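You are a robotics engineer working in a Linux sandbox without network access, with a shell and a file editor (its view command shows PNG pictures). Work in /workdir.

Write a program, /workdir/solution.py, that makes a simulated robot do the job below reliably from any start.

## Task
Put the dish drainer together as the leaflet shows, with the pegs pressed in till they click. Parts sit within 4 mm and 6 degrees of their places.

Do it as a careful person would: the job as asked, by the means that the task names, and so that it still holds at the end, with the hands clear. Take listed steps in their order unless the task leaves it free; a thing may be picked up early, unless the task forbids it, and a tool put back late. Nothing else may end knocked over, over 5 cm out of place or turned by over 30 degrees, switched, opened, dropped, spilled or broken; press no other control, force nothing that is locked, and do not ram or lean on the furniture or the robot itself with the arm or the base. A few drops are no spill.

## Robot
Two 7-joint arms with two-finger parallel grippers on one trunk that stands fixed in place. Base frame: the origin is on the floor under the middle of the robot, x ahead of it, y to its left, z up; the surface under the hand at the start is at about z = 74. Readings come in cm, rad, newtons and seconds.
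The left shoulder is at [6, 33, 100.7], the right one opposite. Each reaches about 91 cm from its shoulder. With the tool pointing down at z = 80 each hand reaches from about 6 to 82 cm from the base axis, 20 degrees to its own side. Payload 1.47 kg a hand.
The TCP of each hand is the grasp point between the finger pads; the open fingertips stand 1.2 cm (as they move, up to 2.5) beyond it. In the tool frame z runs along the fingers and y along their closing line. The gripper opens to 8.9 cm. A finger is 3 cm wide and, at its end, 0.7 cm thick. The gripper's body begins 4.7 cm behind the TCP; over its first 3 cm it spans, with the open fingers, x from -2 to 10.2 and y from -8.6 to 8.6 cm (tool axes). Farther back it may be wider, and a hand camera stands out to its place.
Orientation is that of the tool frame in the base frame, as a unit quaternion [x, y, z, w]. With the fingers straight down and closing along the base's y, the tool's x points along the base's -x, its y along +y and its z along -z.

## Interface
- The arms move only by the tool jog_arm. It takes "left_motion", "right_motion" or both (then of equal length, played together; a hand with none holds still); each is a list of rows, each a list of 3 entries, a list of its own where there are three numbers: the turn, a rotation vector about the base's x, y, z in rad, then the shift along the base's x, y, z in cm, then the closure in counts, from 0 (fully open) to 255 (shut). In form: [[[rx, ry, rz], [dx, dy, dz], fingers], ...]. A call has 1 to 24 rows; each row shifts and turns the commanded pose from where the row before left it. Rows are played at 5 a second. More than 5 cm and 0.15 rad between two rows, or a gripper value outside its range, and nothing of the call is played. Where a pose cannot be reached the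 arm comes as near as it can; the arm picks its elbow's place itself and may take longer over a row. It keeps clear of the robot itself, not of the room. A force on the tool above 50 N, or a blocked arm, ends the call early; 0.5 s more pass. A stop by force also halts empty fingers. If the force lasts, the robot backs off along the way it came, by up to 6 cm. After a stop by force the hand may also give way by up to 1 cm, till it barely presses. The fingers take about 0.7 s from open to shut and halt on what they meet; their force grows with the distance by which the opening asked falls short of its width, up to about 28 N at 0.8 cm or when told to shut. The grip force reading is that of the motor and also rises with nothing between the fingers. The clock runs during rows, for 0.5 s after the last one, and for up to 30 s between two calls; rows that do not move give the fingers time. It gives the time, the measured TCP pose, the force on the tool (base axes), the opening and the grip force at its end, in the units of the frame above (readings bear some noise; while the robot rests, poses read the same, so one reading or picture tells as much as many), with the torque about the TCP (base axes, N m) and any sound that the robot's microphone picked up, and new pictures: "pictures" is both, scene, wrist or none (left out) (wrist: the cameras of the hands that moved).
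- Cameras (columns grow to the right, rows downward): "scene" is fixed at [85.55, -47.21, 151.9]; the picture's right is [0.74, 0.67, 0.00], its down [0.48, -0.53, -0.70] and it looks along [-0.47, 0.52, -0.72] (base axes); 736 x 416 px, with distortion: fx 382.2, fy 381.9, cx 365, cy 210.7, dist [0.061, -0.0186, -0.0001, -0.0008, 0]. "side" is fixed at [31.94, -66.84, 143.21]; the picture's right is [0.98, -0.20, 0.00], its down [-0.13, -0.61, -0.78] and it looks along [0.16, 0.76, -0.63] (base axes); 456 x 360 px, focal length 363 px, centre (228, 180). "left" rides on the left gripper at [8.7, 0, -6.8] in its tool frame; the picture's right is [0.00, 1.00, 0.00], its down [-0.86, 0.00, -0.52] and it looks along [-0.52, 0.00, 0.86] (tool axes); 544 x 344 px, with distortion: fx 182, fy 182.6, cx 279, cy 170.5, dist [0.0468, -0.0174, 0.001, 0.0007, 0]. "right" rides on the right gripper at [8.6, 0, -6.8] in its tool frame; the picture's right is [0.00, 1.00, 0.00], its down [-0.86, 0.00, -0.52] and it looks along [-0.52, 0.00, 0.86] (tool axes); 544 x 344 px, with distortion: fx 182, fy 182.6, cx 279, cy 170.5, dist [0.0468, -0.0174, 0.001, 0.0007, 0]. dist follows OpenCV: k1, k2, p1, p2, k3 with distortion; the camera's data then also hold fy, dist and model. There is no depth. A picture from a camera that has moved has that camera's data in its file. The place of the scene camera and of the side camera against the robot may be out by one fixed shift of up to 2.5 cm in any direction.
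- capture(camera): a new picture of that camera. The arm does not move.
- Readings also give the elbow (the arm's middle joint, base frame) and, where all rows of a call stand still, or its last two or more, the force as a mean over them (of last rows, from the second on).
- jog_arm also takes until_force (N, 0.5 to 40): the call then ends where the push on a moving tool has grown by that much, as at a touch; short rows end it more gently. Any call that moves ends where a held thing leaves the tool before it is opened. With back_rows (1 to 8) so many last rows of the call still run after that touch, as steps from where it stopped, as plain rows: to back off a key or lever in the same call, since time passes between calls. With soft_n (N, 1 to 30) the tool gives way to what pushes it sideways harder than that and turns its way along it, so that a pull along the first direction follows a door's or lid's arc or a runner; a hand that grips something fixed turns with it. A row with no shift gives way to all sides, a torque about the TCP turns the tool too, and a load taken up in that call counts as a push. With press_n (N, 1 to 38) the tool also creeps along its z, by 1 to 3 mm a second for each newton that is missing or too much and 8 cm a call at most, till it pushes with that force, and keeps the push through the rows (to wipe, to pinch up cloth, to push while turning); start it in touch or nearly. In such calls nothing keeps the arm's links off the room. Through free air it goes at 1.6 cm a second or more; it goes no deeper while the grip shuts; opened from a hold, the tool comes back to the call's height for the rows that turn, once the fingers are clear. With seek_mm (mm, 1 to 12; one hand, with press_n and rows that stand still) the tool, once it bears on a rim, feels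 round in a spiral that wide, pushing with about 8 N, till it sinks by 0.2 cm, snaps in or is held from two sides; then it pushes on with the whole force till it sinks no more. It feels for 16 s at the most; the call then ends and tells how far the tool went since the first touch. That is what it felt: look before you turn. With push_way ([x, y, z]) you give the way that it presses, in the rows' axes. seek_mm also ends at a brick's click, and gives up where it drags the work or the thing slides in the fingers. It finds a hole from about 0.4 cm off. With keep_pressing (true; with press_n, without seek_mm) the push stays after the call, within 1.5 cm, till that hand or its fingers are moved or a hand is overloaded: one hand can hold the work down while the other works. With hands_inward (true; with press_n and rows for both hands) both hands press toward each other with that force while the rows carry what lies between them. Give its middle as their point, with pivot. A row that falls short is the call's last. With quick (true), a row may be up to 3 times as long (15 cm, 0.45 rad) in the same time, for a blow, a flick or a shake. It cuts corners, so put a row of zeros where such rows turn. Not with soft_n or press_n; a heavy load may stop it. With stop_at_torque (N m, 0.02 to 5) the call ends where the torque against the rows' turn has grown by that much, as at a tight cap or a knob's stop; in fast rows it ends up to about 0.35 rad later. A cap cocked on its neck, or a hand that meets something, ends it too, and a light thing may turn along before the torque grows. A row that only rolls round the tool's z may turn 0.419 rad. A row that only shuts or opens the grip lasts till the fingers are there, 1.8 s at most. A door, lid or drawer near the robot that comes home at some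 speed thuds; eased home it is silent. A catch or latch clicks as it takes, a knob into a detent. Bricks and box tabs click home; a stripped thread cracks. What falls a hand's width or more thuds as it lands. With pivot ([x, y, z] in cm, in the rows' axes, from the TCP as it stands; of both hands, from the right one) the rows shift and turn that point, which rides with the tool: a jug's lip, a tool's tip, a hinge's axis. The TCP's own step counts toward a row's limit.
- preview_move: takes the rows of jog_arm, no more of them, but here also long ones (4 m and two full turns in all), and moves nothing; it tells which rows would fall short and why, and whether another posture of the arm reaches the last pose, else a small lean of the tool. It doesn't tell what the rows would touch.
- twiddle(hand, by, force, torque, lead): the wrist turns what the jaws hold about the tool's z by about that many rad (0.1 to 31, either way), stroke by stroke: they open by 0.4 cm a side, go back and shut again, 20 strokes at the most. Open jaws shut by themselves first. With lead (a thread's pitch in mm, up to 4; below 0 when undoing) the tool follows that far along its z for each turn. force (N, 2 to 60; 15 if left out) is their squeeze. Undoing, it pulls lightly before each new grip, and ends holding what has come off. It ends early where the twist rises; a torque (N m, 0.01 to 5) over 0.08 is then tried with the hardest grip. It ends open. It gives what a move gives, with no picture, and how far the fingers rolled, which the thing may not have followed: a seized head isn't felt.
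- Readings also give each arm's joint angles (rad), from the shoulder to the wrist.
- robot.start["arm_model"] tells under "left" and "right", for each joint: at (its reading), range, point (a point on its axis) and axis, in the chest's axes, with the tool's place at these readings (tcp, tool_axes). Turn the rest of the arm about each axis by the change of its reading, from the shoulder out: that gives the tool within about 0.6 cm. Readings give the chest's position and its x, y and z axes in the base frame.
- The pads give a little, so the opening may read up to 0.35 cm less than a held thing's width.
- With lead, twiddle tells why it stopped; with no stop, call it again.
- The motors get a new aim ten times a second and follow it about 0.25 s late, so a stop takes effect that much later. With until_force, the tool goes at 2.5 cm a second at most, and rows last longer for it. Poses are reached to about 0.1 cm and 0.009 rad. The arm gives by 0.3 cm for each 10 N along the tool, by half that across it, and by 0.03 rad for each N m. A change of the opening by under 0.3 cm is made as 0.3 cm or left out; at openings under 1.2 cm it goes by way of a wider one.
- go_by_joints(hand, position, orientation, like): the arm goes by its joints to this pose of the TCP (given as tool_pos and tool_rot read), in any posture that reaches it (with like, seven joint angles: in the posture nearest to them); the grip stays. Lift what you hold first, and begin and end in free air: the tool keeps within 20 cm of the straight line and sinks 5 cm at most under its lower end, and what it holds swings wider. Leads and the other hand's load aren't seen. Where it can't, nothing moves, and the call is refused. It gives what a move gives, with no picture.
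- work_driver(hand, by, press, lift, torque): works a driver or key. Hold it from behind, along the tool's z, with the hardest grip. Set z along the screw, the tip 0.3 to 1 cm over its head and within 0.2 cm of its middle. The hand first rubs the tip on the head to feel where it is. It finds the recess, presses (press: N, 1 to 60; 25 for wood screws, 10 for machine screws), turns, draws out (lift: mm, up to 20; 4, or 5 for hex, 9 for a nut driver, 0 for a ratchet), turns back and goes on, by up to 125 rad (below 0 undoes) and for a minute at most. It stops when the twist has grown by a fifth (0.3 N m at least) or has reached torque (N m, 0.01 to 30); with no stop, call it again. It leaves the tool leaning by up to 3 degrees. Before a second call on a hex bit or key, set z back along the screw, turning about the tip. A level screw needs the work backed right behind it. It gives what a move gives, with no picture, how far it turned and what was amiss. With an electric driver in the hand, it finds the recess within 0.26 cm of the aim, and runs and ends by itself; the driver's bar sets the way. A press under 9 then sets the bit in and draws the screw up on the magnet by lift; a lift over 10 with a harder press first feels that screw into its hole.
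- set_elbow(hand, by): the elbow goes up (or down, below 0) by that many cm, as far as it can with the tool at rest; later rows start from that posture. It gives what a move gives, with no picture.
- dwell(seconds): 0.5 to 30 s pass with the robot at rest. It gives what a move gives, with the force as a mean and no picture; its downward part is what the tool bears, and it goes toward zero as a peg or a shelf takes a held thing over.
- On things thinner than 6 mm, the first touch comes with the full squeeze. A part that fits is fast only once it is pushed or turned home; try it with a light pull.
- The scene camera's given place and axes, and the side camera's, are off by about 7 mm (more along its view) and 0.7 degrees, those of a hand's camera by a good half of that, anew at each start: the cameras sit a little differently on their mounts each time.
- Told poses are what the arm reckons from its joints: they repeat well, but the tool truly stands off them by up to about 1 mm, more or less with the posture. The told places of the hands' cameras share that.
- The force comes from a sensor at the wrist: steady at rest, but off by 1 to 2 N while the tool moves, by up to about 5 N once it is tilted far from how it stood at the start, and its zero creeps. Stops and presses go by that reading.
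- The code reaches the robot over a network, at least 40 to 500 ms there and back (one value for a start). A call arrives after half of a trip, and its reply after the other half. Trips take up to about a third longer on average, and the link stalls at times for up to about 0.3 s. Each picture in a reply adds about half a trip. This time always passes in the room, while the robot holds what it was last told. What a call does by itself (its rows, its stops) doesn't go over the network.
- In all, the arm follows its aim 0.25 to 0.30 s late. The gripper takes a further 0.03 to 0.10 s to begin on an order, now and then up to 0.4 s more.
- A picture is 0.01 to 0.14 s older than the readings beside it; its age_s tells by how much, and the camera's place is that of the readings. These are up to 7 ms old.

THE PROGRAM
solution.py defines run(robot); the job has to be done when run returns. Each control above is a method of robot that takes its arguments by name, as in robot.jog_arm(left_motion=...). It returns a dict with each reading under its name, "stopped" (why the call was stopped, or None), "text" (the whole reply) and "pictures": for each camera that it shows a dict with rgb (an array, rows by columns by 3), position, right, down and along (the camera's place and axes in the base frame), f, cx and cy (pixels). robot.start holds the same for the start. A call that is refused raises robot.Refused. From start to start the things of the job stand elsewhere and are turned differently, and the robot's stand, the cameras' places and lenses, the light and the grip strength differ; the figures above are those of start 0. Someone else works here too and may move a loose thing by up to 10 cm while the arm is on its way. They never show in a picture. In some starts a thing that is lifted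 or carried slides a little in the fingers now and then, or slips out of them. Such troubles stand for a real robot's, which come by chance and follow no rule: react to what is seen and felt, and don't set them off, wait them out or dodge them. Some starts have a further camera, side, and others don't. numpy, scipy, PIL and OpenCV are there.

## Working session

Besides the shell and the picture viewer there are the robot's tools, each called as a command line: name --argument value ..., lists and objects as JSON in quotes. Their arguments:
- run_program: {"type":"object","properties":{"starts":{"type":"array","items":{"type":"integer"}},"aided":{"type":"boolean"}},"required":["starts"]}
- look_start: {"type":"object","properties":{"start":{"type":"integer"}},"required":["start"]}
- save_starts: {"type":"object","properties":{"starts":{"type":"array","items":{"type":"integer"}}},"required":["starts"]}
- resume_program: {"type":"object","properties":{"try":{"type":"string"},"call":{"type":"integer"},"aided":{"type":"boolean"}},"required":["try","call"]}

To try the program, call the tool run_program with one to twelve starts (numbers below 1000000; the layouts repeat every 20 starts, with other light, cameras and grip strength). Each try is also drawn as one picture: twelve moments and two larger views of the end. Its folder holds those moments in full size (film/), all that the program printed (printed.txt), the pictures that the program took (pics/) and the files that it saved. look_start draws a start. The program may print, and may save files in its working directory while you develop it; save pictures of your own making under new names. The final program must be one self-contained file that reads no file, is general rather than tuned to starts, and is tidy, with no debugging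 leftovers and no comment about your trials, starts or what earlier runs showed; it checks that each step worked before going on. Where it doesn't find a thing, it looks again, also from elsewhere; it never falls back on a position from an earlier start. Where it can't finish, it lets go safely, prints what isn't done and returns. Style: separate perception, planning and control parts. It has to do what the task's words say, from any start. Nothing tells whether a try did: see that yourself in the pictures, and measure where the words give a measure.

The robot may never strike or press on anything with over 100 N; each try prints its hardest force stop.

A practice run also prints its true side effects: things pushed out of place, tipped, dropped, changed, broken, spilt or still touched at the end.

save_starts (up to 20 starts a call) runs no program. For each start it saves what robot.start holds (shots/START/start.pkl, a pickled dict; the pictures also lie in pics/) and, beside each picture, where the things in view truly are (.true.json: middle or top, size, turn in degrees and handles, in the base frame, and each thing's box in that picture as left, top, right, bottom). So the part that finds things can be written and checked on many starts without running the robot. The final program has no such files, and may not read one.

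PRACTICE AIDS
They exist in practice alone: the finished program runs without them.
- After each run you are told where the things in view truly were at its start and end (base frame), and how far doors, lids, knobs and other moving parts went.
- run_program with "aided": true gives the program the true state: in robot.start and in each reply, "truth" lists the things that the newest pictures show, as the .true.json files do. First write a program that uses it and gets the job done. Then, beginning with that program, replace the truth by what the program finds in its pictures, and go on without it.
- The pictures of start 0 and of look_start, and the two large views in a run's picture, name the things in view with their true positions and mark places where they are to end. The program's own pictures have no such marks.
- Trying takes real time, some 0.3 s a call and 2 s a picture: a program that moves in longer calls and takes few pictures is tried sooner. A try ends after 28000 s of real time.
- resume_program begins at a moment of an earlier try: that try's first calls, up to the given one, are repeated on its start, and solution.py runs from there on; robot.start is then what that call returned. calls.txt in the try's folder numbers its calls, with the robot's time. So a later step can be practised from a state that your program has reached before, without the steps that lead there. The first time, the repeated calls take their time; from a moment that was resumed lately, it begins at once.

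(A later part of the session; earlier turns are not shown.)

```bash
cd /workdir; cat src/e_control.py src/f_job.py
```

```text
# ========================================================================================= control

ROWS_PER_CALL = 24
SHUT = 255


class Link:
    """The robot and its latest readings."""

    def __init__(self, robot):
        self.robot, self.readings = robot, robot.start

    def call(self, control, **arguments):
        self.readings = getattr(self.robot, control)(**arguments)
        dbg_call(self, control, arguments)  #DBG
        return self.readings["stopped"]


class Arm(Kinematics):
    """One arm with its gripper and its camera."""

    def __init__(self, link, hand):
        super().__init__(link.robot.start, hand)
        self.link, self.hand = link, hand
        self.camera = Camera()
        self.closure = 0
        self.part, self.held = None, None       # what the hand holds, and its pose in the tool frame
        self.side = math.copysign(1, self.shoulder[1])

    def reading(self, name):
        return np.array(self.link.readings[f"{self.hand}_{name}"], float)

    @property
    def pose(self):
        return frame(Rotation.from_quat(self.reading("tool_rot")).as_matrix(), self.reading("tool_pos"))

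    @property
    def joints(self):
        return self.reading("joint angles")

    @property
    def opening(self):
        return float(self.reading("opening"))

    @property
    def body(self):
        return hand_body(self.opening, self.part and self.part.kind, self.held)

    def jog(self, steps, **options):
        """Plays (turn, shift) steps. Returns why they were stopped, or None."""
        rows = [[np.asarray(swing, float).tolist(), np.asarray(step, float).tolist(), self.closure] for swing, step in steps]
        for first in range(0, len(rows), ROWS_PER_CALL):
            stopped = self.link.call("jog_arm", **{f"{self.hand}_motion": rows[first:first + ROWS_PER_CALL]}, **options)
            if stopped:
                return stopped
        return None

    def follow(self, poses, **options):
        return self.jog([(rotvec(b @ inv(a)), b[:3, 3] - a[:3, 3]) for a, b in zip([self.pose] + poses, poses)], **options)

    def slide(self, vector, step=4.5, **options):
        """Shifts the tool without turning it."""
        count = max(1, math.ceil(norm(vector) / step))
        return self.jog([(np.zeros(3), np.asarray(vector) / count)] * count, **options)

    def wait(self, rows=1, **options):
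        return self.jog([(np.zeros(3), np.zeros(3))] * rows, **options)

    def travel(self, goal, terrain):
        """Goes to the goal over the terrain. True if it got there."""
        body = self.body
        for _ in range(3):
            if abs(self.joints[2]) > 0.5 and terrain.lift(self.pose, body) == 0:
                self.link.call("set_elbow", hand=self.hand, by=30)
            self.follow(route(self, terrain, self.pose, self.joints, goal, body) + [goal])
            if gap(self.pose, goal) < 0.4 and angle_between(self.pose, goal) < 1.5:
                return True
        return False

    def settle(self, goal, point=(0, 0, 0), tolerance=0.035):
        """Brings a point of the tool frame exactly over where it is at the goal."""
        for _ in range(3):
            if angle_between(self.pose, goal) < 0.45 and gap(self.pose, goal) < 1.0:
                break
            self.follow(straight(self.pose, goal, 2.0))
        for _ in range(6):
            error = carry(goal, point) - carry(self.pose, point)
            if norm(error[:2]) < tolerance:
                break
            self.slide(error + (0.15 * UP if norm(error) < 0.13 else 0))
        return norm((carry(goal, point) - carry(self.pose, point))[:2])

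    def feel_down(self, depth, force=3.0, step=0.2):
        """Sinks by `depth`, or till the tool meets something. True if it met something."""
        return self.slide(-depth * UP, step, until_force=force) is not None

    def open_to(self, opening):
        self.closure = int(np.clip(round(SHUT * (1 - opening / FULL_OPENING)), 0, SHUT))
        self.wait()

    def look(self):
        picture = self.link.robot.capture(camera=self.hand)["pictures"][self.hand]
        dbg_shot(self, picture)  #DBG
        return View(picture, self.pose, self.opening, self.camera)

# ========================================================================================= the job

class Trouble(Exception):
    """A step didn't work out; the text says how."""


class Lookout:
    """Takes the hands' cameras to where they can see, and keeps the world up to date."""
    OVERVIEWS = [[((50, 33), 0, -10), ((58, 3), 0, -20), ((48, 20), -90, -5)],
                 [((45, 45), 20, 0), ((48, 8), -45, -10), ((66, 18), 0, -25)]]

    def __init__(self, world, arms):
        self.world, self.arms = world, arms
        self.active = None

    def terrain(self):
        return Terrain(self.world, [arm.part for arm in self.arms.values()])

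    def park(self, arm):
        arm.travel(shift(24, 52 * arm.side, self.world.table + 34) @ tool_down(45 * arm.side), self.terrain())

    def go(self, arm, goal):
        """Moves one arm, after the other has made room."""
        if self.active is not arm:
            for other in self.arms.values():
                if other is not arm:
                    self.park(other)
            self.active = arm
        return arm.travel(goal, self.terrain())

    def tour(self, arm, poses):
        if poses and angle_between(arm.pose, poses[-1]) < angle_between(arm.pose, poses[0]):
            poses = poses[::-1]
        views = []
        for pose in poses:
            self.go(arm, pose)
            views.append(arm.look())
        return views

    def around(self, arm, targets, distance, count, slants=(20,), **options):
        return self.tour(arm, viewpoints(arm, self.terrain(), arm.body, targets, distance, count, slants, **options))

    def overview(self, arm, spots):
        terrain = self.terrain()
        poses = [looking_at((x, y * arm.side, self.world.table), 46, azimuth * arm.side, off) for (x, y), azimuth, off in spots]
        return self.tour(arm, [terrain.hover(pose, arm.body) for pose in poses])

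    def nearest(self, pose):
        return min(self.arms.values(), key=lambda arm: norm(arm.shoulder[:2] - pose[:2, 3]))

    def survey(self):
        """Finds the base, the boards, the leaflet and the parts, and calibrates the cameras."""
        world, views = self.world, []
        for spots in self.OVERVIEWS:
            tag('over')  #DBG
            for arm in self.arms.values():
                views += self.overview(arm, spots)
                learn_table([view for view in views if view.camera is arm.camera], world.table)
            survey = Survey(views, world.table, *WORK_AREA, 1.0, 22)
            bases, boards = find_rectangles(survey, "base", BASE_HALF, 2, 1), find_rectangles(survey, "wood", BOARD_HALF, 1, 2)
            world.leaflet = find_leaflet(views, world.table)
            if bases and len(boards) == 2 and world.leaflet is not None:
                break
        if not bases or len(boards) < 2:
            raise Trouble("the base and the two boards weren't all found")
        world.base, world.unknown = bases[0], PARTS_HEIGHT
        for arm in list(self.arms.values())[::-1]:
            self.calibrate(arm)
            for board in boards:
                if self.nearest(board) is arm:
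                    self.inspect_board(arm, board)
        world.unknown = 0
        dbg_world(world)  #DBG

    def calibrate(self, arm):
        world, views = self.world, []
        for count in (7, 5):
            tag('calib')  #DBG
            views += self.around(arm, carry(world.base, [(5, 0, 2), (-5, 0, 2)]), 22, count, (20, 45, -8))
            base = calibrate(views, orient_base(views, world.base))
            if base is not None:
                world.base = upright(*base[:2, 3], world.table, yaw_of(base))
                return
        raise Trouble(f"the {arm.hand} camera couldn't be calibrated on the base")

    def inspect_board(self, arm, board):
        """Measures a board, tells which of the two it is, and finds its parts."""
        world = self.world
        tag('board')  #DBG
        views = self.around(arm, [carry(board, (0, 0, 3))], 32, 5, (15, 25))
        fit = fit_board(views, board)
        dbg('board', fit.matched, fit.sought, fit.pose[:3, 3], yaw_of(fit.pose))  #DBG
        board = upright(*fit.pose[:2, 3], world.table, yaw_of(fit.pose))
        for pose in (board, board @ turn("z", 180)):
            pegs = parts_in_holders(views, pose, [PEG], PEG_HOLDERS)
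            if len(pegs) > 1:
                world.cup_board = pose
                world.parts += pegs + parts_in_holders(views, pose, [DIVIDER], [DIVIDER_SLOT])
                for kind in (CUP, SPOUT):
                    fit = find_free(views, world, kind, pose[:2, 3], 27)
                    world.parts += [Part(kind, fit.pose)] if fit else []
                return
        world.hoop_board = board
        world.parts += parts_in_holders(views, board, HOOPS, HOOP_SLOTS)

    def measure_part(self, part, views):
        """Updates a loose part's pose from close views."""
        cloud = self.world.obstacles([part])
        if part.holder is None:
            fit = fit_free(views, self.world, part.kind, part.pose, cloud)
        else:
            fit = fit_upright(views, part.kind, part.pose, np.concatenate([carry(other.pose, other.kind.cloud) for other in self.world.parts if other is not part]))
        dbg_part(' part', part, fit)  #DBG
        if fit.share < 0.45 or fit.matched < 12:
            raise Trouble(f"the {part.kind.name} isn't where it was")
        part.pose = fit.pose

    def measure_base(self, arm, views):
        world = self.world
        clouds = [carry(part.pose, part.kind.cloud) for part in world.parts if part is not arm.part]
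        fit = fit_base(views, world.base, world.free_bores(), np.concatenate(clouds), arm.part and carry(arm.held, arm.part.kind.cloud))
        dbg(' base', fit.matched, fit.sought, (inv(world.base) @ fit.pose)[:3, 3], round(yaw_of(inv(world.base) @ fit.pose), 2), fit.doubt[2:], dbg_base(fit.pose))  #DBG
        if fit.share < 0.45 or fit.matched < 15:
            raise Trouble("the base isn't where it was")
        world.move_base(upright(*fit.pose[:2, 3], world.table, yaw_of(fit.pose)))

    def measure_load(self, arm, views):
        """Updates how the part sits in the hand."""
        kind = arm.part.kind
        fit, slid = fit_in_hand(views, kind, arm.held), fit_in_hand(views, kind, arm.held, slack=10)
        dbg_held(arm, fit, slid)  #DBG
        if slid.matched > 1.25 * fit.matched + 3:
            fit = slid
        arm.held = fit.pose


class Job:
    """Fits the parts one by one, checking each."""
    PECKS = [(0, 0)] + [(r * math.cos(a), r * math.sin(a)) for r, count in ((0.14, 4), (0.27, 8))
                        for a in np.arange(count) * 2 * math.pi / count]

    def __init__(self, robot):
        self.link = Link(robot)
        self.arms = {hand: Arm(self.link, hand) for hand in ("left", "right")}
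        self.world = World()
        self.planner = Planner(self.world, self.arms)
        self.lookout = Lookout(self.world, self.arms)

    def run(self):
        self.lookout.survey()
        for kind, seat in STEPS:
            for _ in range(2):
                try:
                    self.fit(kind, seat)
                    break
                except Trouble as trouble:
                    print(trouble)
                    for arm in self.arms.values():
                        if arm.part:
                            self.world.parts.remove(arm.part)
                            self.let_go(arm, 6.5, UP)
                    dbg_lost(self)  #DBG
        tag('end')  #DBG
        self.lookout.around(self.arms["right"], [carry(self.world.base, (0, 0, 4))], 30, 3)
        self.lookout.park(self.lookout.active)

    def fit(self, kind, seat):
        for _ in range(3):
            plans = [(self.planner.to_seat(part, seat), part) for part in self.world.loose(kind)]
            if not plans:
                raise Trouble(f"no {kind.name} was found")
            if any(plan for plan, _ in plans):
                plan, part = min((entry for entry in plans if entry[0]), key=lambda entry: entry[0].cost)
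                seat = inv(self.world.base) @ plan.target
                self.take(part, plan)
                self.insert(self.arms[plan.hand], plan.hold, seat)
                return
            way_out = self.planner.make_way(plans[0][1], seat)
            if way_out is None:
                break
            self.take(*way_out)
            self.put_down(self.arms[way_out[1].hand], way_out[1].hold, way_out[1].target)
        raise Trouble(f"the {kind.name} can't be brought to its place")

    def take(self, part, plan):
        arm, hold, kind, lookout = self.arms[plan.hand], plan.hold, part.kind, self.lookout
        dbg_step(self, part, plan)  #DBG
        views = []
        if kind in (CUP, SPOUT, DIVIDER):
            tag('see')  #DBG
            views = lookout.around(arm, [carry(part.pose, kind.middle)], 17, 3, (30,))
            lookout.measure_part(part, views)

        def before(distance):
            return shift(*(distance * part.pose[:3, :3] @ hold.way)) @ part.pose @ hold.tool_in_part

        terrain, body = lookout.terrain(), hand_body(plan.opening)
        clear = next((distance for distance in range(4, 20) if terrain.lift(before(distance), body) == 0), 20)
        if not lookout.go(arm, before(clear)):
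            raise Trouble(f"the hand didn't get to the {kind.name}")
        arm.open_to(plan.opening)
        tag('pre')  #DBG
        views.append(arm.look())
        lookout.measure_part(part, views)
        arm.settle(before(clear), tolerance=0.15)
        if arm.slide(before(0)[:3, 3] - arm.pose[:3, 3], 0.6, until_force=4):
            arm.follow(straight(arm.pose, before(clear)))
            raise Trouble(f"the hand met something on its way to the {kind.name}")
        tag('at')  #DBG
        views.append(arm.look())
        lookout.measure_part(part, views)
        arm.settle(before(0), tolerance=0.06)
        arm.open_to(0)
        dbg(' grip', arm.opening, arm.reading('gripper_force'), arm.reading('contact_force'))  #DBG
        if abs(arm.opening - hold.width) > 0.22:
            self.let_go(arm, plan.opening, part.pose[:3, :3] @ hold.way)
            raise Trouble(f"the fingers missed the {kind.name}")
        arm.part, arm.held = part, gripped(kind, inv(hold.tool_in_part), inv(arm.pose) @ part.pose)
        arm.slide(3.5 * UP, 0.7)
        self.check_hold(arm, hold)
        tag('lift')  #DBG
        lookout.measure_load(arm, [arm.look()])

    def check_hold(self, arm, hold):
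        if arm.opening < hold.width - 0.22:
            raise Trouble(f"the {arm.part.kind.name} slipped out of the fingers")

    def let_go(self, arm, opening, way):
        arm.open_to(opening)
        arm.part = None
        arm.slide(5 * way, 1.0)

    def put_down(self, arm, hold, target):
        part = arm.part
        self.lookout.go(arm, raised(target @ inv(arm.held), 1.0))
        self.check_hold(arm, hold)
        arm.feel_down(2.5)
        part.pose = target
        self.let_go(arm, hold.release, UP)

    def insert(self, arm, hold, seat):
        world, lookout, part, kind = self.world, self.lookout, arm.part, arm.part.kind

        def home():
            return world.base @ seat @ inv(arm.held)

        def height():
            return (arm.pose @ arm.held)[2, 3] - (world.base @ seat)[2, 3]

        tag('hover')  #DBG
        views = lookout.tour(arm, [view_of_base(arm, lookout.terrain(), arm.body, world.base, home())])
        self.check_hold(arm, hold)
        lookout.measure_base(arm, views)
        lookout.measure_load(arm, views)
        lookout.go(arm, raised(home(), kind.entry + 1.5))
        self.check_hold(arm, hold)
        tag('near')  #DBG
        views.append(arm.look())
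        lookout.measure_base(arm, views)
        lookout.measure_load(arm, views[1:])
        for offset in self.PECKS:
            arm.settle(shift(*(world.base[:2, :2] @ offset)) @ raised(home(), kind.entry + 0.5), arm.held[:3, 3])
            arm.feel_down(min(height() + 0.5, 2.9))
            if kind.entry - 2 > height() > 0.3 or kind is DIVIDER and height() < kind.entry - 1.5:
                arm.feel_down(height() + 0.5, step=0.4)
            dbg_in(self, arm, seat, offset)  #DBG
            if 0.25 < height() < kind.entry - 0.15 and not (kind is PEG and height() < 0.8):
                arm.feel_down(height() + 0.3, force=8, step=0.15)
                dbg_in(self, arm, seat, 'push')  #DBG
            if height() < (0.8 if kind is PEG else 0.25):
                break
            arm.slide((kind.entry + 0.5 - height()) * UP, 0.5)
        else:
            tag('stuck'); arm.look()  #DBG
            raise Trouble(f"the {kind.name} doesn't go into its place")
        if kind is PEG:
            for force in (8, 12, 16, 20, 25, 30):
                arm.feel_down(height() + 1.2, force=force, step=0.1)
                dbg_in(self, arm, seat, force)  #DBG
                if self.link.readings.get("heard"):
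                    break
        tag('in'); arm.look()  #DBG
        part.seat = seat
        world.move_base(world.base)
        self.let_go(arm, hold.release, part.pose[:3, :3] @ hold.way)
        tag('out')  #DBG
        view = arm.look()
        dbg_part(' out', part, fit_upright([view], kind, part.pose, None))  #DBG


def run(robot):
    Job(robot).run()
```

```bash
cd /workdir; sed -n 1,290p src/c_perception.py
```

```text
# ====================================================================================== perception

WORK_AREA = ((28.0, -55.0), (78.0, 62.0))   # where the base and the boards are sought

# Hues are (ln green/red, ln green/blue).
BASE_HUE, WOOD_HUE = np.array([0.0, 0.05]), np.array([-0.22, 0.42])


def ramp(values, low, high):
    return np.clip((values - low) / (high - low), 0, 1)


@dataclass
class Camera:
    """What has been learnt about a hand's camera."""
    mount: np.ndarray = field(default_factory=lambda: np.eye(4))    # its true pose in the frame of its told pose
    cast: np.ndarray = field(default_factory=lambda: np.zeros(2))   # the hue that it adds
    table: np.ndarray = field(default_factory=lambda: np.zeros(3))  # hue and brightness of the table in its pictures


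class View:
    """A picture from a hand's camera, with the pose that it was taken from."""

    def __init__(self, picture, tool, opening, camera):
        axes = np.c_[picture["right"], picture["down"], picture["along"]]
        self.told = frame(Rotation.from_matrix(axes).as_matrix(), picture["position"])
        self.camera = camera
        self.focal = np.array([picture["f"], picture.get("fy", picture["f"])])
        self.centre = np.array([picture["cx"], picture["cy"]])
        self.distortion = picture.get("dist", (0, 0, 0, 0, 0))
        self.rgb = cv2.GaussianBlur(picture["rgb"].astype(np.float32), (0, 0), 0.6)
        self.light = cv2.GaussianBlur(130 * (picture["rgb"] / np.float32(130)) ** 2.2, (0, 0), 0.6)
        self.grey = np.log(self.rgb.mean(axis=2) + 8)
        red, green, blue = np.moveaxis(np.log(self.rgb + 4), -1, 0)
        self.hue = np.stack([green - red, green - blue], -1)
        self.tool, self.opening = tool, opening
        self.free = self.beside_hand()
        self.shades = {}

    @property
    def eye(self):
        return (self.told @ self.camera.mount)[:3, 3]

    def in_tool_frame(self):
        view = copy.copy(self)
        view.told, view.tool = inv(self.tool) @ self.told, np.eye(4)
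        return view

    def shade(self, name):
        key = (name, *self.camera.cast, *self.camera.table)
        if key not in self.shades:
            self.shades[key] = self.likeness(name)
        return self.shades[key]

    def likeness(self, name):
        """How much each pixel looks like the named stuff, from 0 to 1."""
        hue = self.hue - self.camera.cast
        from_table = norm(cv2.GaussianBlur(self.hue, (0, 0), 1.0) - self.camera.table[:2], axis=2)
        lighter = self.grey - self.camera.table[2]
        neutral = ramp(norm(hue - BASE_HUE, axis=2), 0.22, 0.15) * ramp(from_table, 0.04, 0.09)
        return {"green": lambda: ramp(hue[..., 0] + 0.5 * hue[..., 1], 0.22, 0.42) * ramp(hue[..., 1], 0.25, 0.45),
                "wood": lambda: ramp(norm(hue - WOOD_HUE, axis=2), 0.36, 0.2) * ramp(hue[..., 0], 0.0, -0.12) * ramp(lighter, -0.7, -0.4),
                "table": lambda: ramp(from_table, 0.1, 0.05) * ramp(abs(lighter), 0.7, 0.5),
                "base": lambda: neutral * ramp(abs(lighter + 0.15), 0.65, 0.5),
                "metal": lambda: ramp(hue[..., 0], -0.16, -0.08) * ramp(from_table, 0.04, 0.09) * ramp(hue[..., 1], 0.45, 0.3),
                "paper": lambda: neutral * ramp(lighter, 0.2, 0.35)}[name]().astype(np.float32)

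    def scale(self, points):
        """Pixels to the cm at the points."""
        return self.focal[0] / np.maximum(carry(inv(self.told @ self.camera.mount), points)[:, 2], 1.0)

    def project(self, points, mount=None):
        local = carry(inv(self.told @ (self.camera.mount if mount is None else mount)), points)
        x, y = np.moveaxis(local[..., :2] / np.maximum(local[..., 2:], 0.3), -1, 0)
        k1, k2, p1, p2, k3 = self.distortion
        r = np.minimum(x * x + y * y, 3.6)
        gain = 1 + r * (k1 + r * (k2 + r * k3))
        bent = np.stack([x * gain + 2 * p1 * x * y + p2 * (r + 2 * x * x), y * gain + p1 * (r + 2 * y * y) + 2 * p2 * x * y], -1)
        return bent * self.focal + self.centre

    def beside_hand(self):
        """1 where the picture doesn't show the camera's own hand."""
        free = np.ones(self.grey.shape, np.uint8)
        for box in gripper_boxes(self.opening)[:17]:
            corners = self.project(carry(self.tool, grid(*box.T)))
            cv2.fillConvexPoly(free, cv2.convexHull(np.clip(corners, -3000, 3000).astype(np.int32)), 0)
        return cv2.erode(free, np.ones((5, 5), np.uint8), borderType=cv2.BORDER_CONSTANT, borderValue=0)

    @staticmethod
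    def sample(image, pixels):
        if image.ndim == 3:
            return np.stack([View.sample(layer, pixels) for layer in np.moveaxis(image, -1, 0)], -1)
        return ndimage.map_coordinates(image, np.moveaxis(pixels, -1, 0)[::-1], order=1, mode="nearest", output=np.float32)

    def shows(self, points, cloud=None, margin=0.5):
        """Which points lie in the picture, hidden neither by the hand nor by a cloud of surface points."""
        seen = self.sample(self.free, self.project(points)) > 0.99
        if cloud is not None and len(cloud) and seen.any():
            rays, others = points[seen] - self.eye, cloud - self.eye
            lengths = norm(rays, axis=1)[:, None]
            along = (rays / lengths) @ others.T
            across = (others ** 2).sum(axis=1) - along ** 2
            seen[seen] = ~((across < margin ** 2) & (along > 0) & (along < lengths - 0.3)).any(axis=1)
        return seen


def peaks(rows):
    """Where each row of values has its maximum, between the samples; nan for a maximum at an end."""
    k = rows.argmax(axis=1)
    inner = np.clip(k, 1, rows.shape[1] - 2)
    before, at, after = (rows[np.arange(len(rows)), inner + d] for d in (-1, 0, 1))
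    return np.where(k == inner, k + 0.5 * (before - after) / np.minimum(before - 2 * at + after, -1e-9), np.nan)


def unit(vectors):
    return vectors / np.maximum(norm(vectors, axis=-1, keepdims=True), 1e-9)


def square_to(vectors):
    return unit(vectors[:, ::-1] * (1, -1))


# ------------------------------------------------------------------------ fitting a model to pictures

@dataclass
class Marks:
    """Points of a model that were looked for in one view. Each is to lie on a line of the picture."""
    view: View
    points: np.ndarray          # in the model's frame
    pixels: np.ndarray          # a pixel on the line; nan where none was found
    normals: np.ndarray         # across the line
    noise: float                # in pixels

    def __post_init__(self):
        found = np.isfinite(self.pixels[:, 0])
        self.sought = len(found)
        self.points, self.pixels, self.normals = self.points[found], self.pixels[found], self.normals[found]

    def errors(self, pose, mount=None):
        return ((self.view.project(carry(pose, self.points), mount) - self.pixels) * self.normals).sum(axis=1)


@dataclass
class Fit:
    pose: np.ndarray
    sought: int
    matched: int
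    doubt: np.ndarray           # standard deviations of the turn and of the shift, in the model's frame

    @property
    def share(self):
        return self.matched / max(self.sought, 1)


def solve(misfit, state, spread):
    """Robust least squares, with `spread` as the deviations from zero that are to be expected of the state."""
    for _ in range(6):
        errors = misfit(state)
        slopes = np.stack([(misfit(state + 1e-4 * step) - errors) / 1e-4 for step in np.eye(len(state))], axis=1)
        weights = 1 / (1 + (errors / max(1.0, 1.5 * np.median(abs(errors)) if len(errors) else 0)) ** 2)
        normal = slopes.T @ (slopes * weights[:, None]) + np.diag(spread ** -2.0)
        state = state - np.linalg.solve(normal, slopes.T @ (weights * errors) + state / spread ** 2)
    return state, np.sqrt(np.diag(inv(normal)))


def adjust(pose, sight, spread, reaches):
    """Moves a model till it matches the pictures. `sight(pose, reach)` gives the Marks found within `reach` cm."""
    state = np.zeros(6)
    for reach in reaches:
        marks = sight(pose @ nudge(state), reach)
        state, doubt = solve(lambda x: np.concatenate([m.errors(pose @ nudge(x)) / m.noise for m in marks] + [[]]),
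                             state, np.array(spread))
    pose = pose @ nudge(state)
    return Fit(pose, sum(m.sought for m in marks), sum(int((abs(m.errors(pose)) < 1.2).sum()) for m in marks), doubt)


# ---------------------------------------------------------------------------------------- the base

def bore_marks(view, base, bores, reach, cloud=None):
    """The dark bores of the sockets, each as two marks."""
    step, places = 0.06, []
    bores = [k for k, seen in zip(bores, view.shows(carry(base, BORES[bores]), cloud, 0.8)) if seen]
    for k in bores:
        inner, slack = round(1.9 * BORE_RADII[k] / step), round(reach / step)
        ticks = np.arange(-inner - slack, inner + slack + 1) * step
        offsets = grid(ticks, ticks, (0,)).reshape(len(ticks), len(ticks), 3)
        patch = view.sample(view.grey, view.project(carry(base, BORES[k] + offsets)))
        radius = norm(offsets, axis=2)[slack:-slack, slack:-slack]
        bright, disc = np.clip((radius - BORE_RADII[k]) / 0.25 + 0.5, 0, 1), radius <= inner * step
        match = cv2.matchTemplate(patch, ((bright - bright[disc].mean()) * disc / disc.sum()).astype(np.float32), cv2.TM_CCORR)
        i, j = np.unravel_index(match.argmax(), match.shape)
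        window = patch[i:i + len(disc), j:j + len(disc)][disc]
        clear = match[i, j] > 0.02 and np.corrcoef(window, bright[disc])[0, 1] > 0.7
        places.append(BORES[k] + np.r_[peaks(np.stack([match[:, j], match[i]])) - slack, 0] * (step if clear else np.nan))
    pixels = view.project(carry(base, np.reshape(places, (-1, 3))))
    return Marks(view, np.repeat(BORES[bores], 2, axis=0), np.repeat(pixels, 2, axis=0), np.tile(np.eye(2), (len(bores), 1)), 0.4)


def level_profiles(view, image, pose, lines, ticks):
    """Profiles of an image across the level lines of a model, and the lines' normals in the picture."""
    points, out = lines[:, 0], lines[:, 1]
    along = np.cross(UP, out)
    samples = points[:, None, None] + ticks[:, None, None] * out[:, None, None] + span(-0.4, 0.4, 0.2)[:, None] * along[:, None, None]
    tangents = view.project(carry(pose, points + 0.1 * along)) - view.project(carry(pose, points))
    return view.sample(image, view.project(carry(pose, samples))).mean(axis=2), square_to(tangents)


def rim_marks(view, base, reach, cloud=None):
    """The light top faces of the rim and of the collar."""
    step, side = 0.04, 8
    lines = BASE_LINES[view.shows(carry(base, BASE_LINES[:, 0]), cloud, 0.7)]
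    slack = round(reach / step)
    profiles, normals = level_profiles(view, view.grey, base, lines, np.arange(-slack - side, slack + side + 1) * step)
    rise, fall = profiles[:, side:-side] - profiles[:, :-2 * side], profiles[:, side:-side] - profiles[:, 2 * side:]
    ridge = np.minimum(rise, fall) + 0.25 * (rise + fall)
    offsets = np.where(np.minimum(rise, fall).max(axis=1) > 0.03, (peaks(ridge) - slack) * step, np.nan)
    return Marks(view, lines[:, 0], view.project(carry(base, lines[:, 0] + offsets[:, None] * lines[:, 1])), normals, 1.5)


def fit_base(views, base, bores, cloud, load=None, reaches=(1.0, 0.5, 0.25)):
    """Fits the base's pose. `cloud` and `load` (in the tool frame) are points on the things that may hide some of it."""
    clouds = [cloud if load is None else np.r_[cloud, carry(view.tool, load)] for view in views]

    def sight(pose, reach):
        return ([bore_marks(view, pose, bores, reach, hiding) for view, hiding in zip(views, clouds)]
                + [rim_marks(view, pose, reach, hiding) for view, hiding in zip(views, clouds)])

    return adjust(base, sight, (0.002, 0.002, 0.05, 1.0, 1.0, 0.08), reaches)


def calibrate(views, base):
    """Learns a camera's mount and colour cast from views of the empty base. Gives the base's pose, or None."""
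    spread = np.array([0.01, 0.01, 0.01, 0.5, 0.5, 1.0, 0.002, 0.002, 0.1, 2.0, 2.0, 0.3])
    state, camera = np.zeros(12), views[0].camera
    camera.mount = np.eye(4)

    def misfit(x):
        return np.concatenate([m.errors(base @ nudge(x[6:]), nudge(x[:6])) / m.noise for m in marks])

    for reach in (1.0, 0.6, 0.3):
        marks = [bore_marks(view, base @ nudge(state[6:]), range(len(BORES)), reach) for view in views]
        state, doubt = solve(misfit, state, spread)
        camera.mount = nudge(state[:6])
    if (abs(misfit(state)) < 2).sum() < 80:
        return None
    dbg('calib', len(misfit(state)) // 2, np.median(abs(misfit(state))) * 0.4, state, doubt[:6], doubt[11])  #DBG
    base = base @ nudge(state[6:])
    floor = carry(base, grid(span(-13, 5, 1), (1.5, 3.0, 4.5), (BASE_FLOOR,)))
    camera.cast = np.median(np.concatenate([view.sample(view.hue, view.project(floor[view.shows(floor)])) for view in views]), axis=0) - BASE_HUE
    return base


# ------------------------------------------------------------------------------ the boards and parts

STEP = 0.5      # pixels between the samples of a profile


def profiles_across(view, image, pixels, normals, ticks):
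    """An image's values along the normals, averaged a little along the line."""
    along = normals[:, ::-1] * (1, -1)
    samples = pixels[:, None, None] + ticks[:, None, None] * normals[:, None, None] + np.array([-1.0, 0, 1])[:, None] * along[:, None, None]
    return view.sample(image, samples).mean(axis=2)


def edge_marks(view, pose, points, normals, reach, shade, noise):
    """Where the picture has an edge near each point, with the named shade (or anything) on its inner side."""
    places = carry(pose, points)
    pixels, reaches = view.project(places), np.maximum(reach * view.scale(places), 1.5)[:, None]
    side, slack = 4, math.ceil(reaches.max(initial=1) / STEP) + 1
    ticks = np.arange(-slack - side, slack + side + 1) * STEP
    colours, light = (profiles_across(view, image, pixels, normals, ticks) for image in (view.rgb, view.light))
    worth, change = (norm(rows[:, side + 2:2 - side] - rows[:, side - 2:-2 - side], axis=2) for rows in (colours, light))
    worth /= 20 + colours[:, side:-side].mean(axis=2)
    if shade:
        inside = profiles_across(view, view.shade(shade), pixels, normals, ticks)
        worth *= ramp(inside[:, :-2 * side] - inside[:, 2 * side:], 0.1, 0.6)
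    worth = np.minimum(worth, 0.3 + 0.1 * worth) * ramp(abs(ticks[side:-side]) / reaches, 3.0, 0) * (abs(ticks[side:-side]) <= reaches)
    near = abs(np.arange(worth.shape[1]) - worth.argmax(axis=1)[:, None]) <= 3
    offsets = np.where(worth.max(axis=1) > 0.04, (peaks(change * near) - slack) * STEP, np.nan)
    return Marks(view, points, pixels + offsets[:, None] * normals, normals, noise)


def fit_board(views, board, cloud=None):
    def sight(pose, reach):
        marks = []
        for view in views:
            points, out = np.moveaxis(BOARD_EDGES[view.shows(carry(pose, BOARD_EDGES[:, 0]), cloud)], 1, 0)
            facing = ((carry(inv(pose), view.eye) - points) * out).sum(axis=1) > 0
            points = points - facing[:, None] * BOARD_TOP * UP
            pixels = view.project(carry(pose, points))
```

```bash
cd /workdir; sed -n 290,530p src/c_perception.py
```

```text
            pixels = view.project(carry(pose, points))
            normals = square_to(view.project(carry(pose, points + 0.1 * np.cross(UP, out))) - pixels)
            normals *= np.sign(((view.project(carry(pose, points + 0.1 * out)) - pixels) * normals).sum(axis=1))[:, None]
            marks.append(edge_marks(view, pose, points, normals, reach, "wood", 1.0))
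        return marks

    return adjust(board, sight, (0.002, 0.002, 0.1, 2.0, 2.0, 0.05), (1.6, 0.8, 0.4))


def outline(view, kind, pose):
    """Points of a solid part that lie on its outline in the picture, and the outline's outward normals."""
    hulls, points, normals = [], [], []
    for piece in kind.pieces:
        pixels = view.project(carry(pose, piece))
        order = cv2.convexHull(pixels.astype(np.float32), returnPoints=False)[:, 0]
        corners, sides = pixels[order], pixels[np.roll(order, -1)] - pixels[order]
        outward = square_to(sides)
        outward *= np.sign(((corners - corners.mean(axis=0)) * outward).sum())
        ends = np.cumsum(norm(sides, axis=1))
        stations = np.linspace(0, ends[-1], int(np.clip(ends[-1] / 2.5, 8, 80)), endpoint=False)
        k = np.searchsorted(ends, stations)
        back = ((ends[k] - stations) / np.maximum(norm(sides[k], axis=1), 1e-9))[:, None]
        hulls.append((corners, outward))
        points.append(back * piece[order[k]] + (1 - back) * piece[np.roll(order, -1)[k]])
        normals.append(outward[k])
    points, normals = np.concatenate(points), np.concatenate(normals)
    outer = np.ones(len(points), bool)
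    for beyond, (corners, outward) in itertools.product((0.7, 2.0), hulls):
        probes = view.project(carry(pose, points)) + beyond * normals
        outer &= (((probes[:, None] - corners) * outward).sum(axis=2) > 0).any(axis=1)
    return points[outer], normals[outer]


def wire_marks(view, kind, pose, reach, cloud, above):
    """A chrome wire shows as a strip, as wide as the wire, in which the picture is restless."""
    wire = kind.pieces[0]
    keep = view.shows(carry(pose, wire), cloud, 0.6) & (wire[:, 2] > above)
    tangents = np.gradient(view.project(carry(pose, wire)), axis=0)
    scale = view.scale(carry(pose, wire))
    keep &= norm(tangents, axis=1) > 0.1 * scale
    points, normals, scale = wire[keep], square_to(tangents[keep]), scale[keep, None]
    pixels, half, reaches = view.project(carry(pose, points)), WIRE_RADIUS * scale, np.maximum(reach * scale, 1.5)
    slack = math.ceil(reaches.max(initial=1) / STEP) + 1
    side = math.ceil((half.max(initial=1) + 4) / STEP)
    ticks = np.arange(-slack - side, slack + side + 1) * STEP
    colours = profiles_across(view, view.rgb, pixels, normals, ticks)
    change = norm(np.gradient(colours, STEP, axis=1), axis=2) / (20 + colours.mean(axis=2))
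    unrest = np.lib.stride_tricks.sliding_window_view(change / (change + 0.05), 2 * side + 1, axis=1)
    beyond = abs(np.arange(-side, side + 1) * STEP) - half
    rim, field_beside = np.exp(-beyond ** 2 / 1.2), np.exp(-(beyond - 2.8) ** 2 / 1.2)
    weights = rim / rim.sum(axis=1, keepdims=True) - field_beside / field_beside.sum(axis=1, keepdims=True)
    worth = np.einsum("nok,nk->no", unrest, weights)
    offsets = abs(ticks[side:-side])
    best = (worth * ramp(offsets / reaches, 4.0, 0) * (offsets <= reaches)).argmax(axis=1)
    near = abs(np.arange(worth.shape[1]) - best[:, None]) <= 2
    found = np.where(worth[np.arange(len(best)), best] > 0.1, (peaks(np.where(near, worth, 0)) - slack) * STEP, np.nan)
    return Marks(view, points, pixels + found[:, None] * normals, normals, 1.0)


def part_marks(view, kind, pose, reach, cloud=None, above=-1.0):
    """Marks on a part, leaving out its foot up to the height `above`."""
    if kind in HOOPS:
        return wire_marks(view, kind, pose, reach, cloud, max(above, 0.1))
    points, normals = outline(view, kind, pose)
    seen = view.shows(carry(pose, points), cloud, 0.4) & (points[:, 2] > above)
    return edge_marks(view, pose, points[seen], normals[seen], reach, None if kind is DIVIDER else "green", 1.0)


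def fit_part(views, kind, pose, pivot, spread, reaches, cloud=None, above=-1.0):
    """Fits a part's pose. `spread` is how far it may turn about, and shift along, the axes of the frame `pivot` in it."""
    def sight(pivot_pose, reach):
        marks = [part_marks(view, kind, pivot_pose @ inv(pivot), reach, cloud, above) for view in views]
        for mark in marks:
            mark.points = carry(inv(pivot), mark.points)
        return marks

    fit = adjust(pose @ pivot, sight, spread, reaches)
    fit.pose = fit.pose @ inv(pivot)
    return fit


def fit_upright(views, kind, pose, cloud, reaches=(0.5, 0.25)):
    """Fits a part that stands in its holder or its seat, where it can lean a little."""
    above = {PEG: 1.7, DIVIDER: 3.0}.get(kind, kind.size[2] - 2.6 if kind in HOOPS else 0.2)
    spread = (0.015, 0.015 if kind is PEG else 0.003, 0.001 if kind is PEG else 0.006, 0.08, 0.08, 0.03)
    return fit_part(views, kind, pose, np.eye(4), spread, reaches, cloud, above)


def fit_free(views, world, kind, pose, cloud, reaches=(1.2, 0.6, 0.3)):
    """Fits a part that rests freely, flat on one surface or tipped over an edge."""
    pivot = shift(*kind.middle)
    fit = fit_part(views, kind, pose, pivot, (0.1, 0.1, 0.2, 0.8, 0.8, 0.5), reaches, cloud)
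    floor = world.floor(carry(fit.pose, kind.cloud[kind.cloud[:, 2] == 0] * 0.9))
    if tilt_of(fit.pose) < 4 and abs(fit.pose[2, 3] - floor.max()) < 0.5:
        x, y, _ = carry(fit.pose, kind.middle)
        flat = fit_part(views, kind, upright(x, y, floor.max(), yaw_of(fit.pose)), pivot, (0.001, 0.001, 0.1, 0.5, 0.5, 0.01), (0.3, 0.2), cloud)
        if flat.share > 0.85 * fit.share:
            return flat
    return fit


def fit_in_hand(views, kind, held, slack=1.0):
    """Fits a part's pose in the tool frame. Between the pads it can slide and turn, but hardly otherwise."""
    views = [view.in_tool_frame() for view in views]
    pivot = frame(held[:3, :3].T, kind.hold)
    spread = (0.012 * slack if kind in HOOPS else 0.003, 0.012 * slack, 0.003, 0.06 * slack, 0.05, 0.05 * slack)
    return fit_part(views, kind, held, pivot, spread, (0.25, 0.2) if slack == 1 else (1.5, 1.0, 0.6, 0.3, 0.2))


# ----------------------------------------------------------------------------- searching the table

class Survey:
    """What some views show over an area of the table, as level maps, in which to search for shapes."""

    def __init__(self, views, table, low, high, step, margin):
        self.views, self.table, self.step, self.margin = views, table, step, math.ceil(margin / step)
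        self.low = np.array(low, float) - self.margin * step
        self.shape = tuple(np.ceil((np.array(high) - low) / step).astype(int) + 2 * self.margin + 1)
        self.cells = self.low + step * np.moveaxis(np.indices(self.shape), 0, -1)
        self.maps = {}

    def level(self, shade, height):
        """From -1 to 1: how much the views agree on the shade there. A green thing has to show in all of them."""
        if (shade, height) not in self.maps:
            points = np.dstack([self.cells, np.full(self.shape, self.table + height)])
            pixels = [view.project(points) for view in self.views]
            seen = np.array([view.sample(view.free, at) > 0.99 for view, at in zip(self.views, pixels)])
            values = np.array([view.sample(view.shade(shade), at) for view, at in zip(self.views, pixels)])
            count = seen.sum(axis=0)
            mean = (values * seen).sum(axis=0) / np.maximum(count, 1)
            if shade == "green":
                mean = np.where(count > 1, 0.3 * mean + 0.7 * np.where(seen, values, 1).min(axis=0), 0)
            self.maps[shade, height] = np.where(count > 0, 2 * mean - 1, 0).astype(np.float32)
        return self.maps[shade, height]

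    def search(self, probes, yaws, count=1, apart=5.0):
        """The best (score, pose) for a shape given as (shade, points, weight); the poses' z is the table's."""
        size = np.array(self.shape) - 2 * self.margin
        scores = np.zeros((len(yaws), *size), np.float32)
        for (shade, points, weight), (score, yaw) in itertools.product(probes, zip(scores, yaws)):
            for i, j, k in np.rint(carry(turn("z", yaw), points) / self.step).astype(int) + (self.margin, self.margin, 0):
                score += weight / len(points) * self.level(shade, k * self.step)[i:i + size[0], j:j + size[1]]
        cells, found = self.cells[self.margin:-self.margin, self.margin:-self.margin], []
        for _ in range(count):
            k, i, j = np.unravel_index(scores.argmax(), scores.shape)
            found.append((float(scores[k, i, j]), upright(*cells[i, j], self.table, yaws[k])))
            scores[:, norm(cells - cells[i, j], axis=2) < apart] = -9
        return found


def learn_table(views, table):
    """Sets the camera's table colour: the commonest one in the work area."""
    points = grid(span(WORK_AREA[0][0], WORK_AREA[1][0], 1), span(WORK_AREA[0][1], WORK_AREA[1][1], 1), (table,))
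    colours = np.concatenate([view.sample(cv2.blur(np.dstack([view.hue, view.grey]), (3, 3)), view.project(points[view.shows(points)]))
                              for view in views])
    counts, edges = np.histogramdd(colours[:, :2], bins=60, range=[(-0.6, 0.6)] * 2)
    peak = np.unravel_index(ndimage.gaussian_filter(counts, 1.0).argmax(), counts.shape)
    commonest = np.array([edge[k] + 0.01 for edge, k in zip(edges, peak)])
    views[0].camera.table = np.median(colours[norm(colours[:, :2] - commonest, axis=1) < 0.05], axis=0)


def rectangle_probes(shade, half, height):
    def band(offset, z):
        return rectangle_marks((0, 0), np.add(half, offset), z, 0.5, 2.0)[:, 0]

    inside = np.r_[band(-1.0, height), band(-3.5, height), band(-7.0, height)]
    return [(shade, inside, 1.0), (shade, band(1.5, height), -0.5), ("table", band(1.5, height), 0.3)]


def find_rectangles(survey, shade, half, height, count):
    found = survey.search(rectangle_probes(shade, half, height), range(-90, 90, 3), count, apart=18)
    dbg('rect', shade, [(round(score, 2), pose[:2, 3], round(yaw_of(pose))) for score, pose in found])  #DBG
    return [pose for score, pose in found if score > 0.75]


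def find_leaflet(views, table):
    """The pose of the leaflet's foot, or None."""
    def rows(lengths, across):
        return np.array([(0.59 * s, y, 0.81 * s) for s in lengths for y in across])

    probes = [("paper", rows((1.2, 3.7, 7.4, 12.3), span(-20, 20, 2)), 1.0), ("paper", rows((1.2, 3.7, 7.4, 12.3), (-23, 23)), -0.3),
              ("paper", grid((-1.5,), span(-20, 20, 2), (0,)), -0.5), ("paper", rows((1.2,), span(-20, 20, 2)), 0.5)]
    (score, pose), = Survey(views, table, (45, -40), (95, 45), 1.0, 25).search(probes, range(-45, 46, 3))
    dbg('leaflet', score, pose[:2, 3], yaw_of(pose))  #DBG
    return pose if score > 0.8 else None


def orient_base(views, pose):
    """The base's pose from that of its rectangle: its bores tell which way round it stands."""
    fits = [adjust(pose @ turn("z", angle), lambda at, reach: [bore_marks(view, at, range(len(BORES)), reach) for view in views],
                   (0.002, 0.002, 0.05, 1.0, 1.0, 0.3), (1.5, 1.0, 0.6)) for angle in (0, 180)]
    dbg('orient', [(fit.matched, fit.sought) for fit in fits])  #DBG
    return max(fits, key=lambda fit: fit.matched).pose


def presence(views, kind, pose):
    """From 0 to 1: how clearly the views show the part standing in its holder at `pose`."""
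    if kind not in HOOPS:
        fit = fit_upright(views, kind, pose, None, (0.25,))
        return fit.share * (fit.matched > 15)
    bar = carry(pose, kind.pieces[0][kind.pieces[0][:, 2] > kind.size[2] - 0.6])
    values = np.concatenate([view.sample(view.shade("metal"), view.project(bar[view.shows(bar)])) for view in views])
    return values.sum() / max(len(values), 15)


def parts_in_holders(views, board, kinds, holders):
    """The parts that stand in the given holders of a board."""
    parts = []
    for pose in (board @ holder for holder in holders):
        evidence = {kind: presence(views, kind, pose) for kind in kinds}
        kind = max(evidence, key=evidence.get)
        dbg(' holder', {k.name: round(float(e), 2) for k, e in evidence.items()})  #DBG
        if evidence[kind] > 0.5:
            parts.append(Part(kind, pose, holder=pose))
    return parts


def find_free(views, world, kind, centre, radius):
    """The cup or the spout where it stands within `radius` of `centre`: a Fit, or None."""
    half = np.array(kind.size[:2]) / 2 if kind is CUP else np.array([2.7, 1.7])
    heights = (2.0, 4.0, 6.0, 8.0) if kind is CUP else (1.0, 2.0)

    def band(offset):
        return np.concatenate([rectangle_marks((0, 0), half + offset, z, 0.3, 1.2)[:, 0] for z in heights])

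    survey = Survey(views, world.table, centre - radius, centre + radius, 0.5, 9)
    known = [part for part in world.parts if part.kind is not kind]
    cloud, fits = world.obstacles([part for part in world.parts if part not in known]), []
    for score, pose in survey.search([("green", band(-0.5), 1.0), ("green", band(1.3), -0.7)], range(0, 180, 10), 6, apart=3):
        taken = any(norm(carry(part.pose, part.kind.middle)[:2] - pose[:2, 3]) < part.kind.size[1] / 2 + 1.2 for part in known)
        if score > 0.2 and not taken and len(fits) < 4:
            pose[2, 3] = world.floor(pose[None, :3, 3])[0]
            fits += [fit_free(views, world, kind, pose @ turn("z", angle), cloud, (1.6, 1.2, 0.8, 0.5, 0.3))
                     for angle in ((0,) if kind is CUP else (0, 180))]
            dbg(' free', kind.name, round(score, 2), pose[:2, 3], [(f.matched, f.sought, round(tilt_of(f.pose))) for f in fits[-2:]])  #DBG
    fits = [fit for fit in fits if fit.share > 0.5 and fit.matched > 40]
    return max(fits, key=lambda fit: fit.share, default=None)
```

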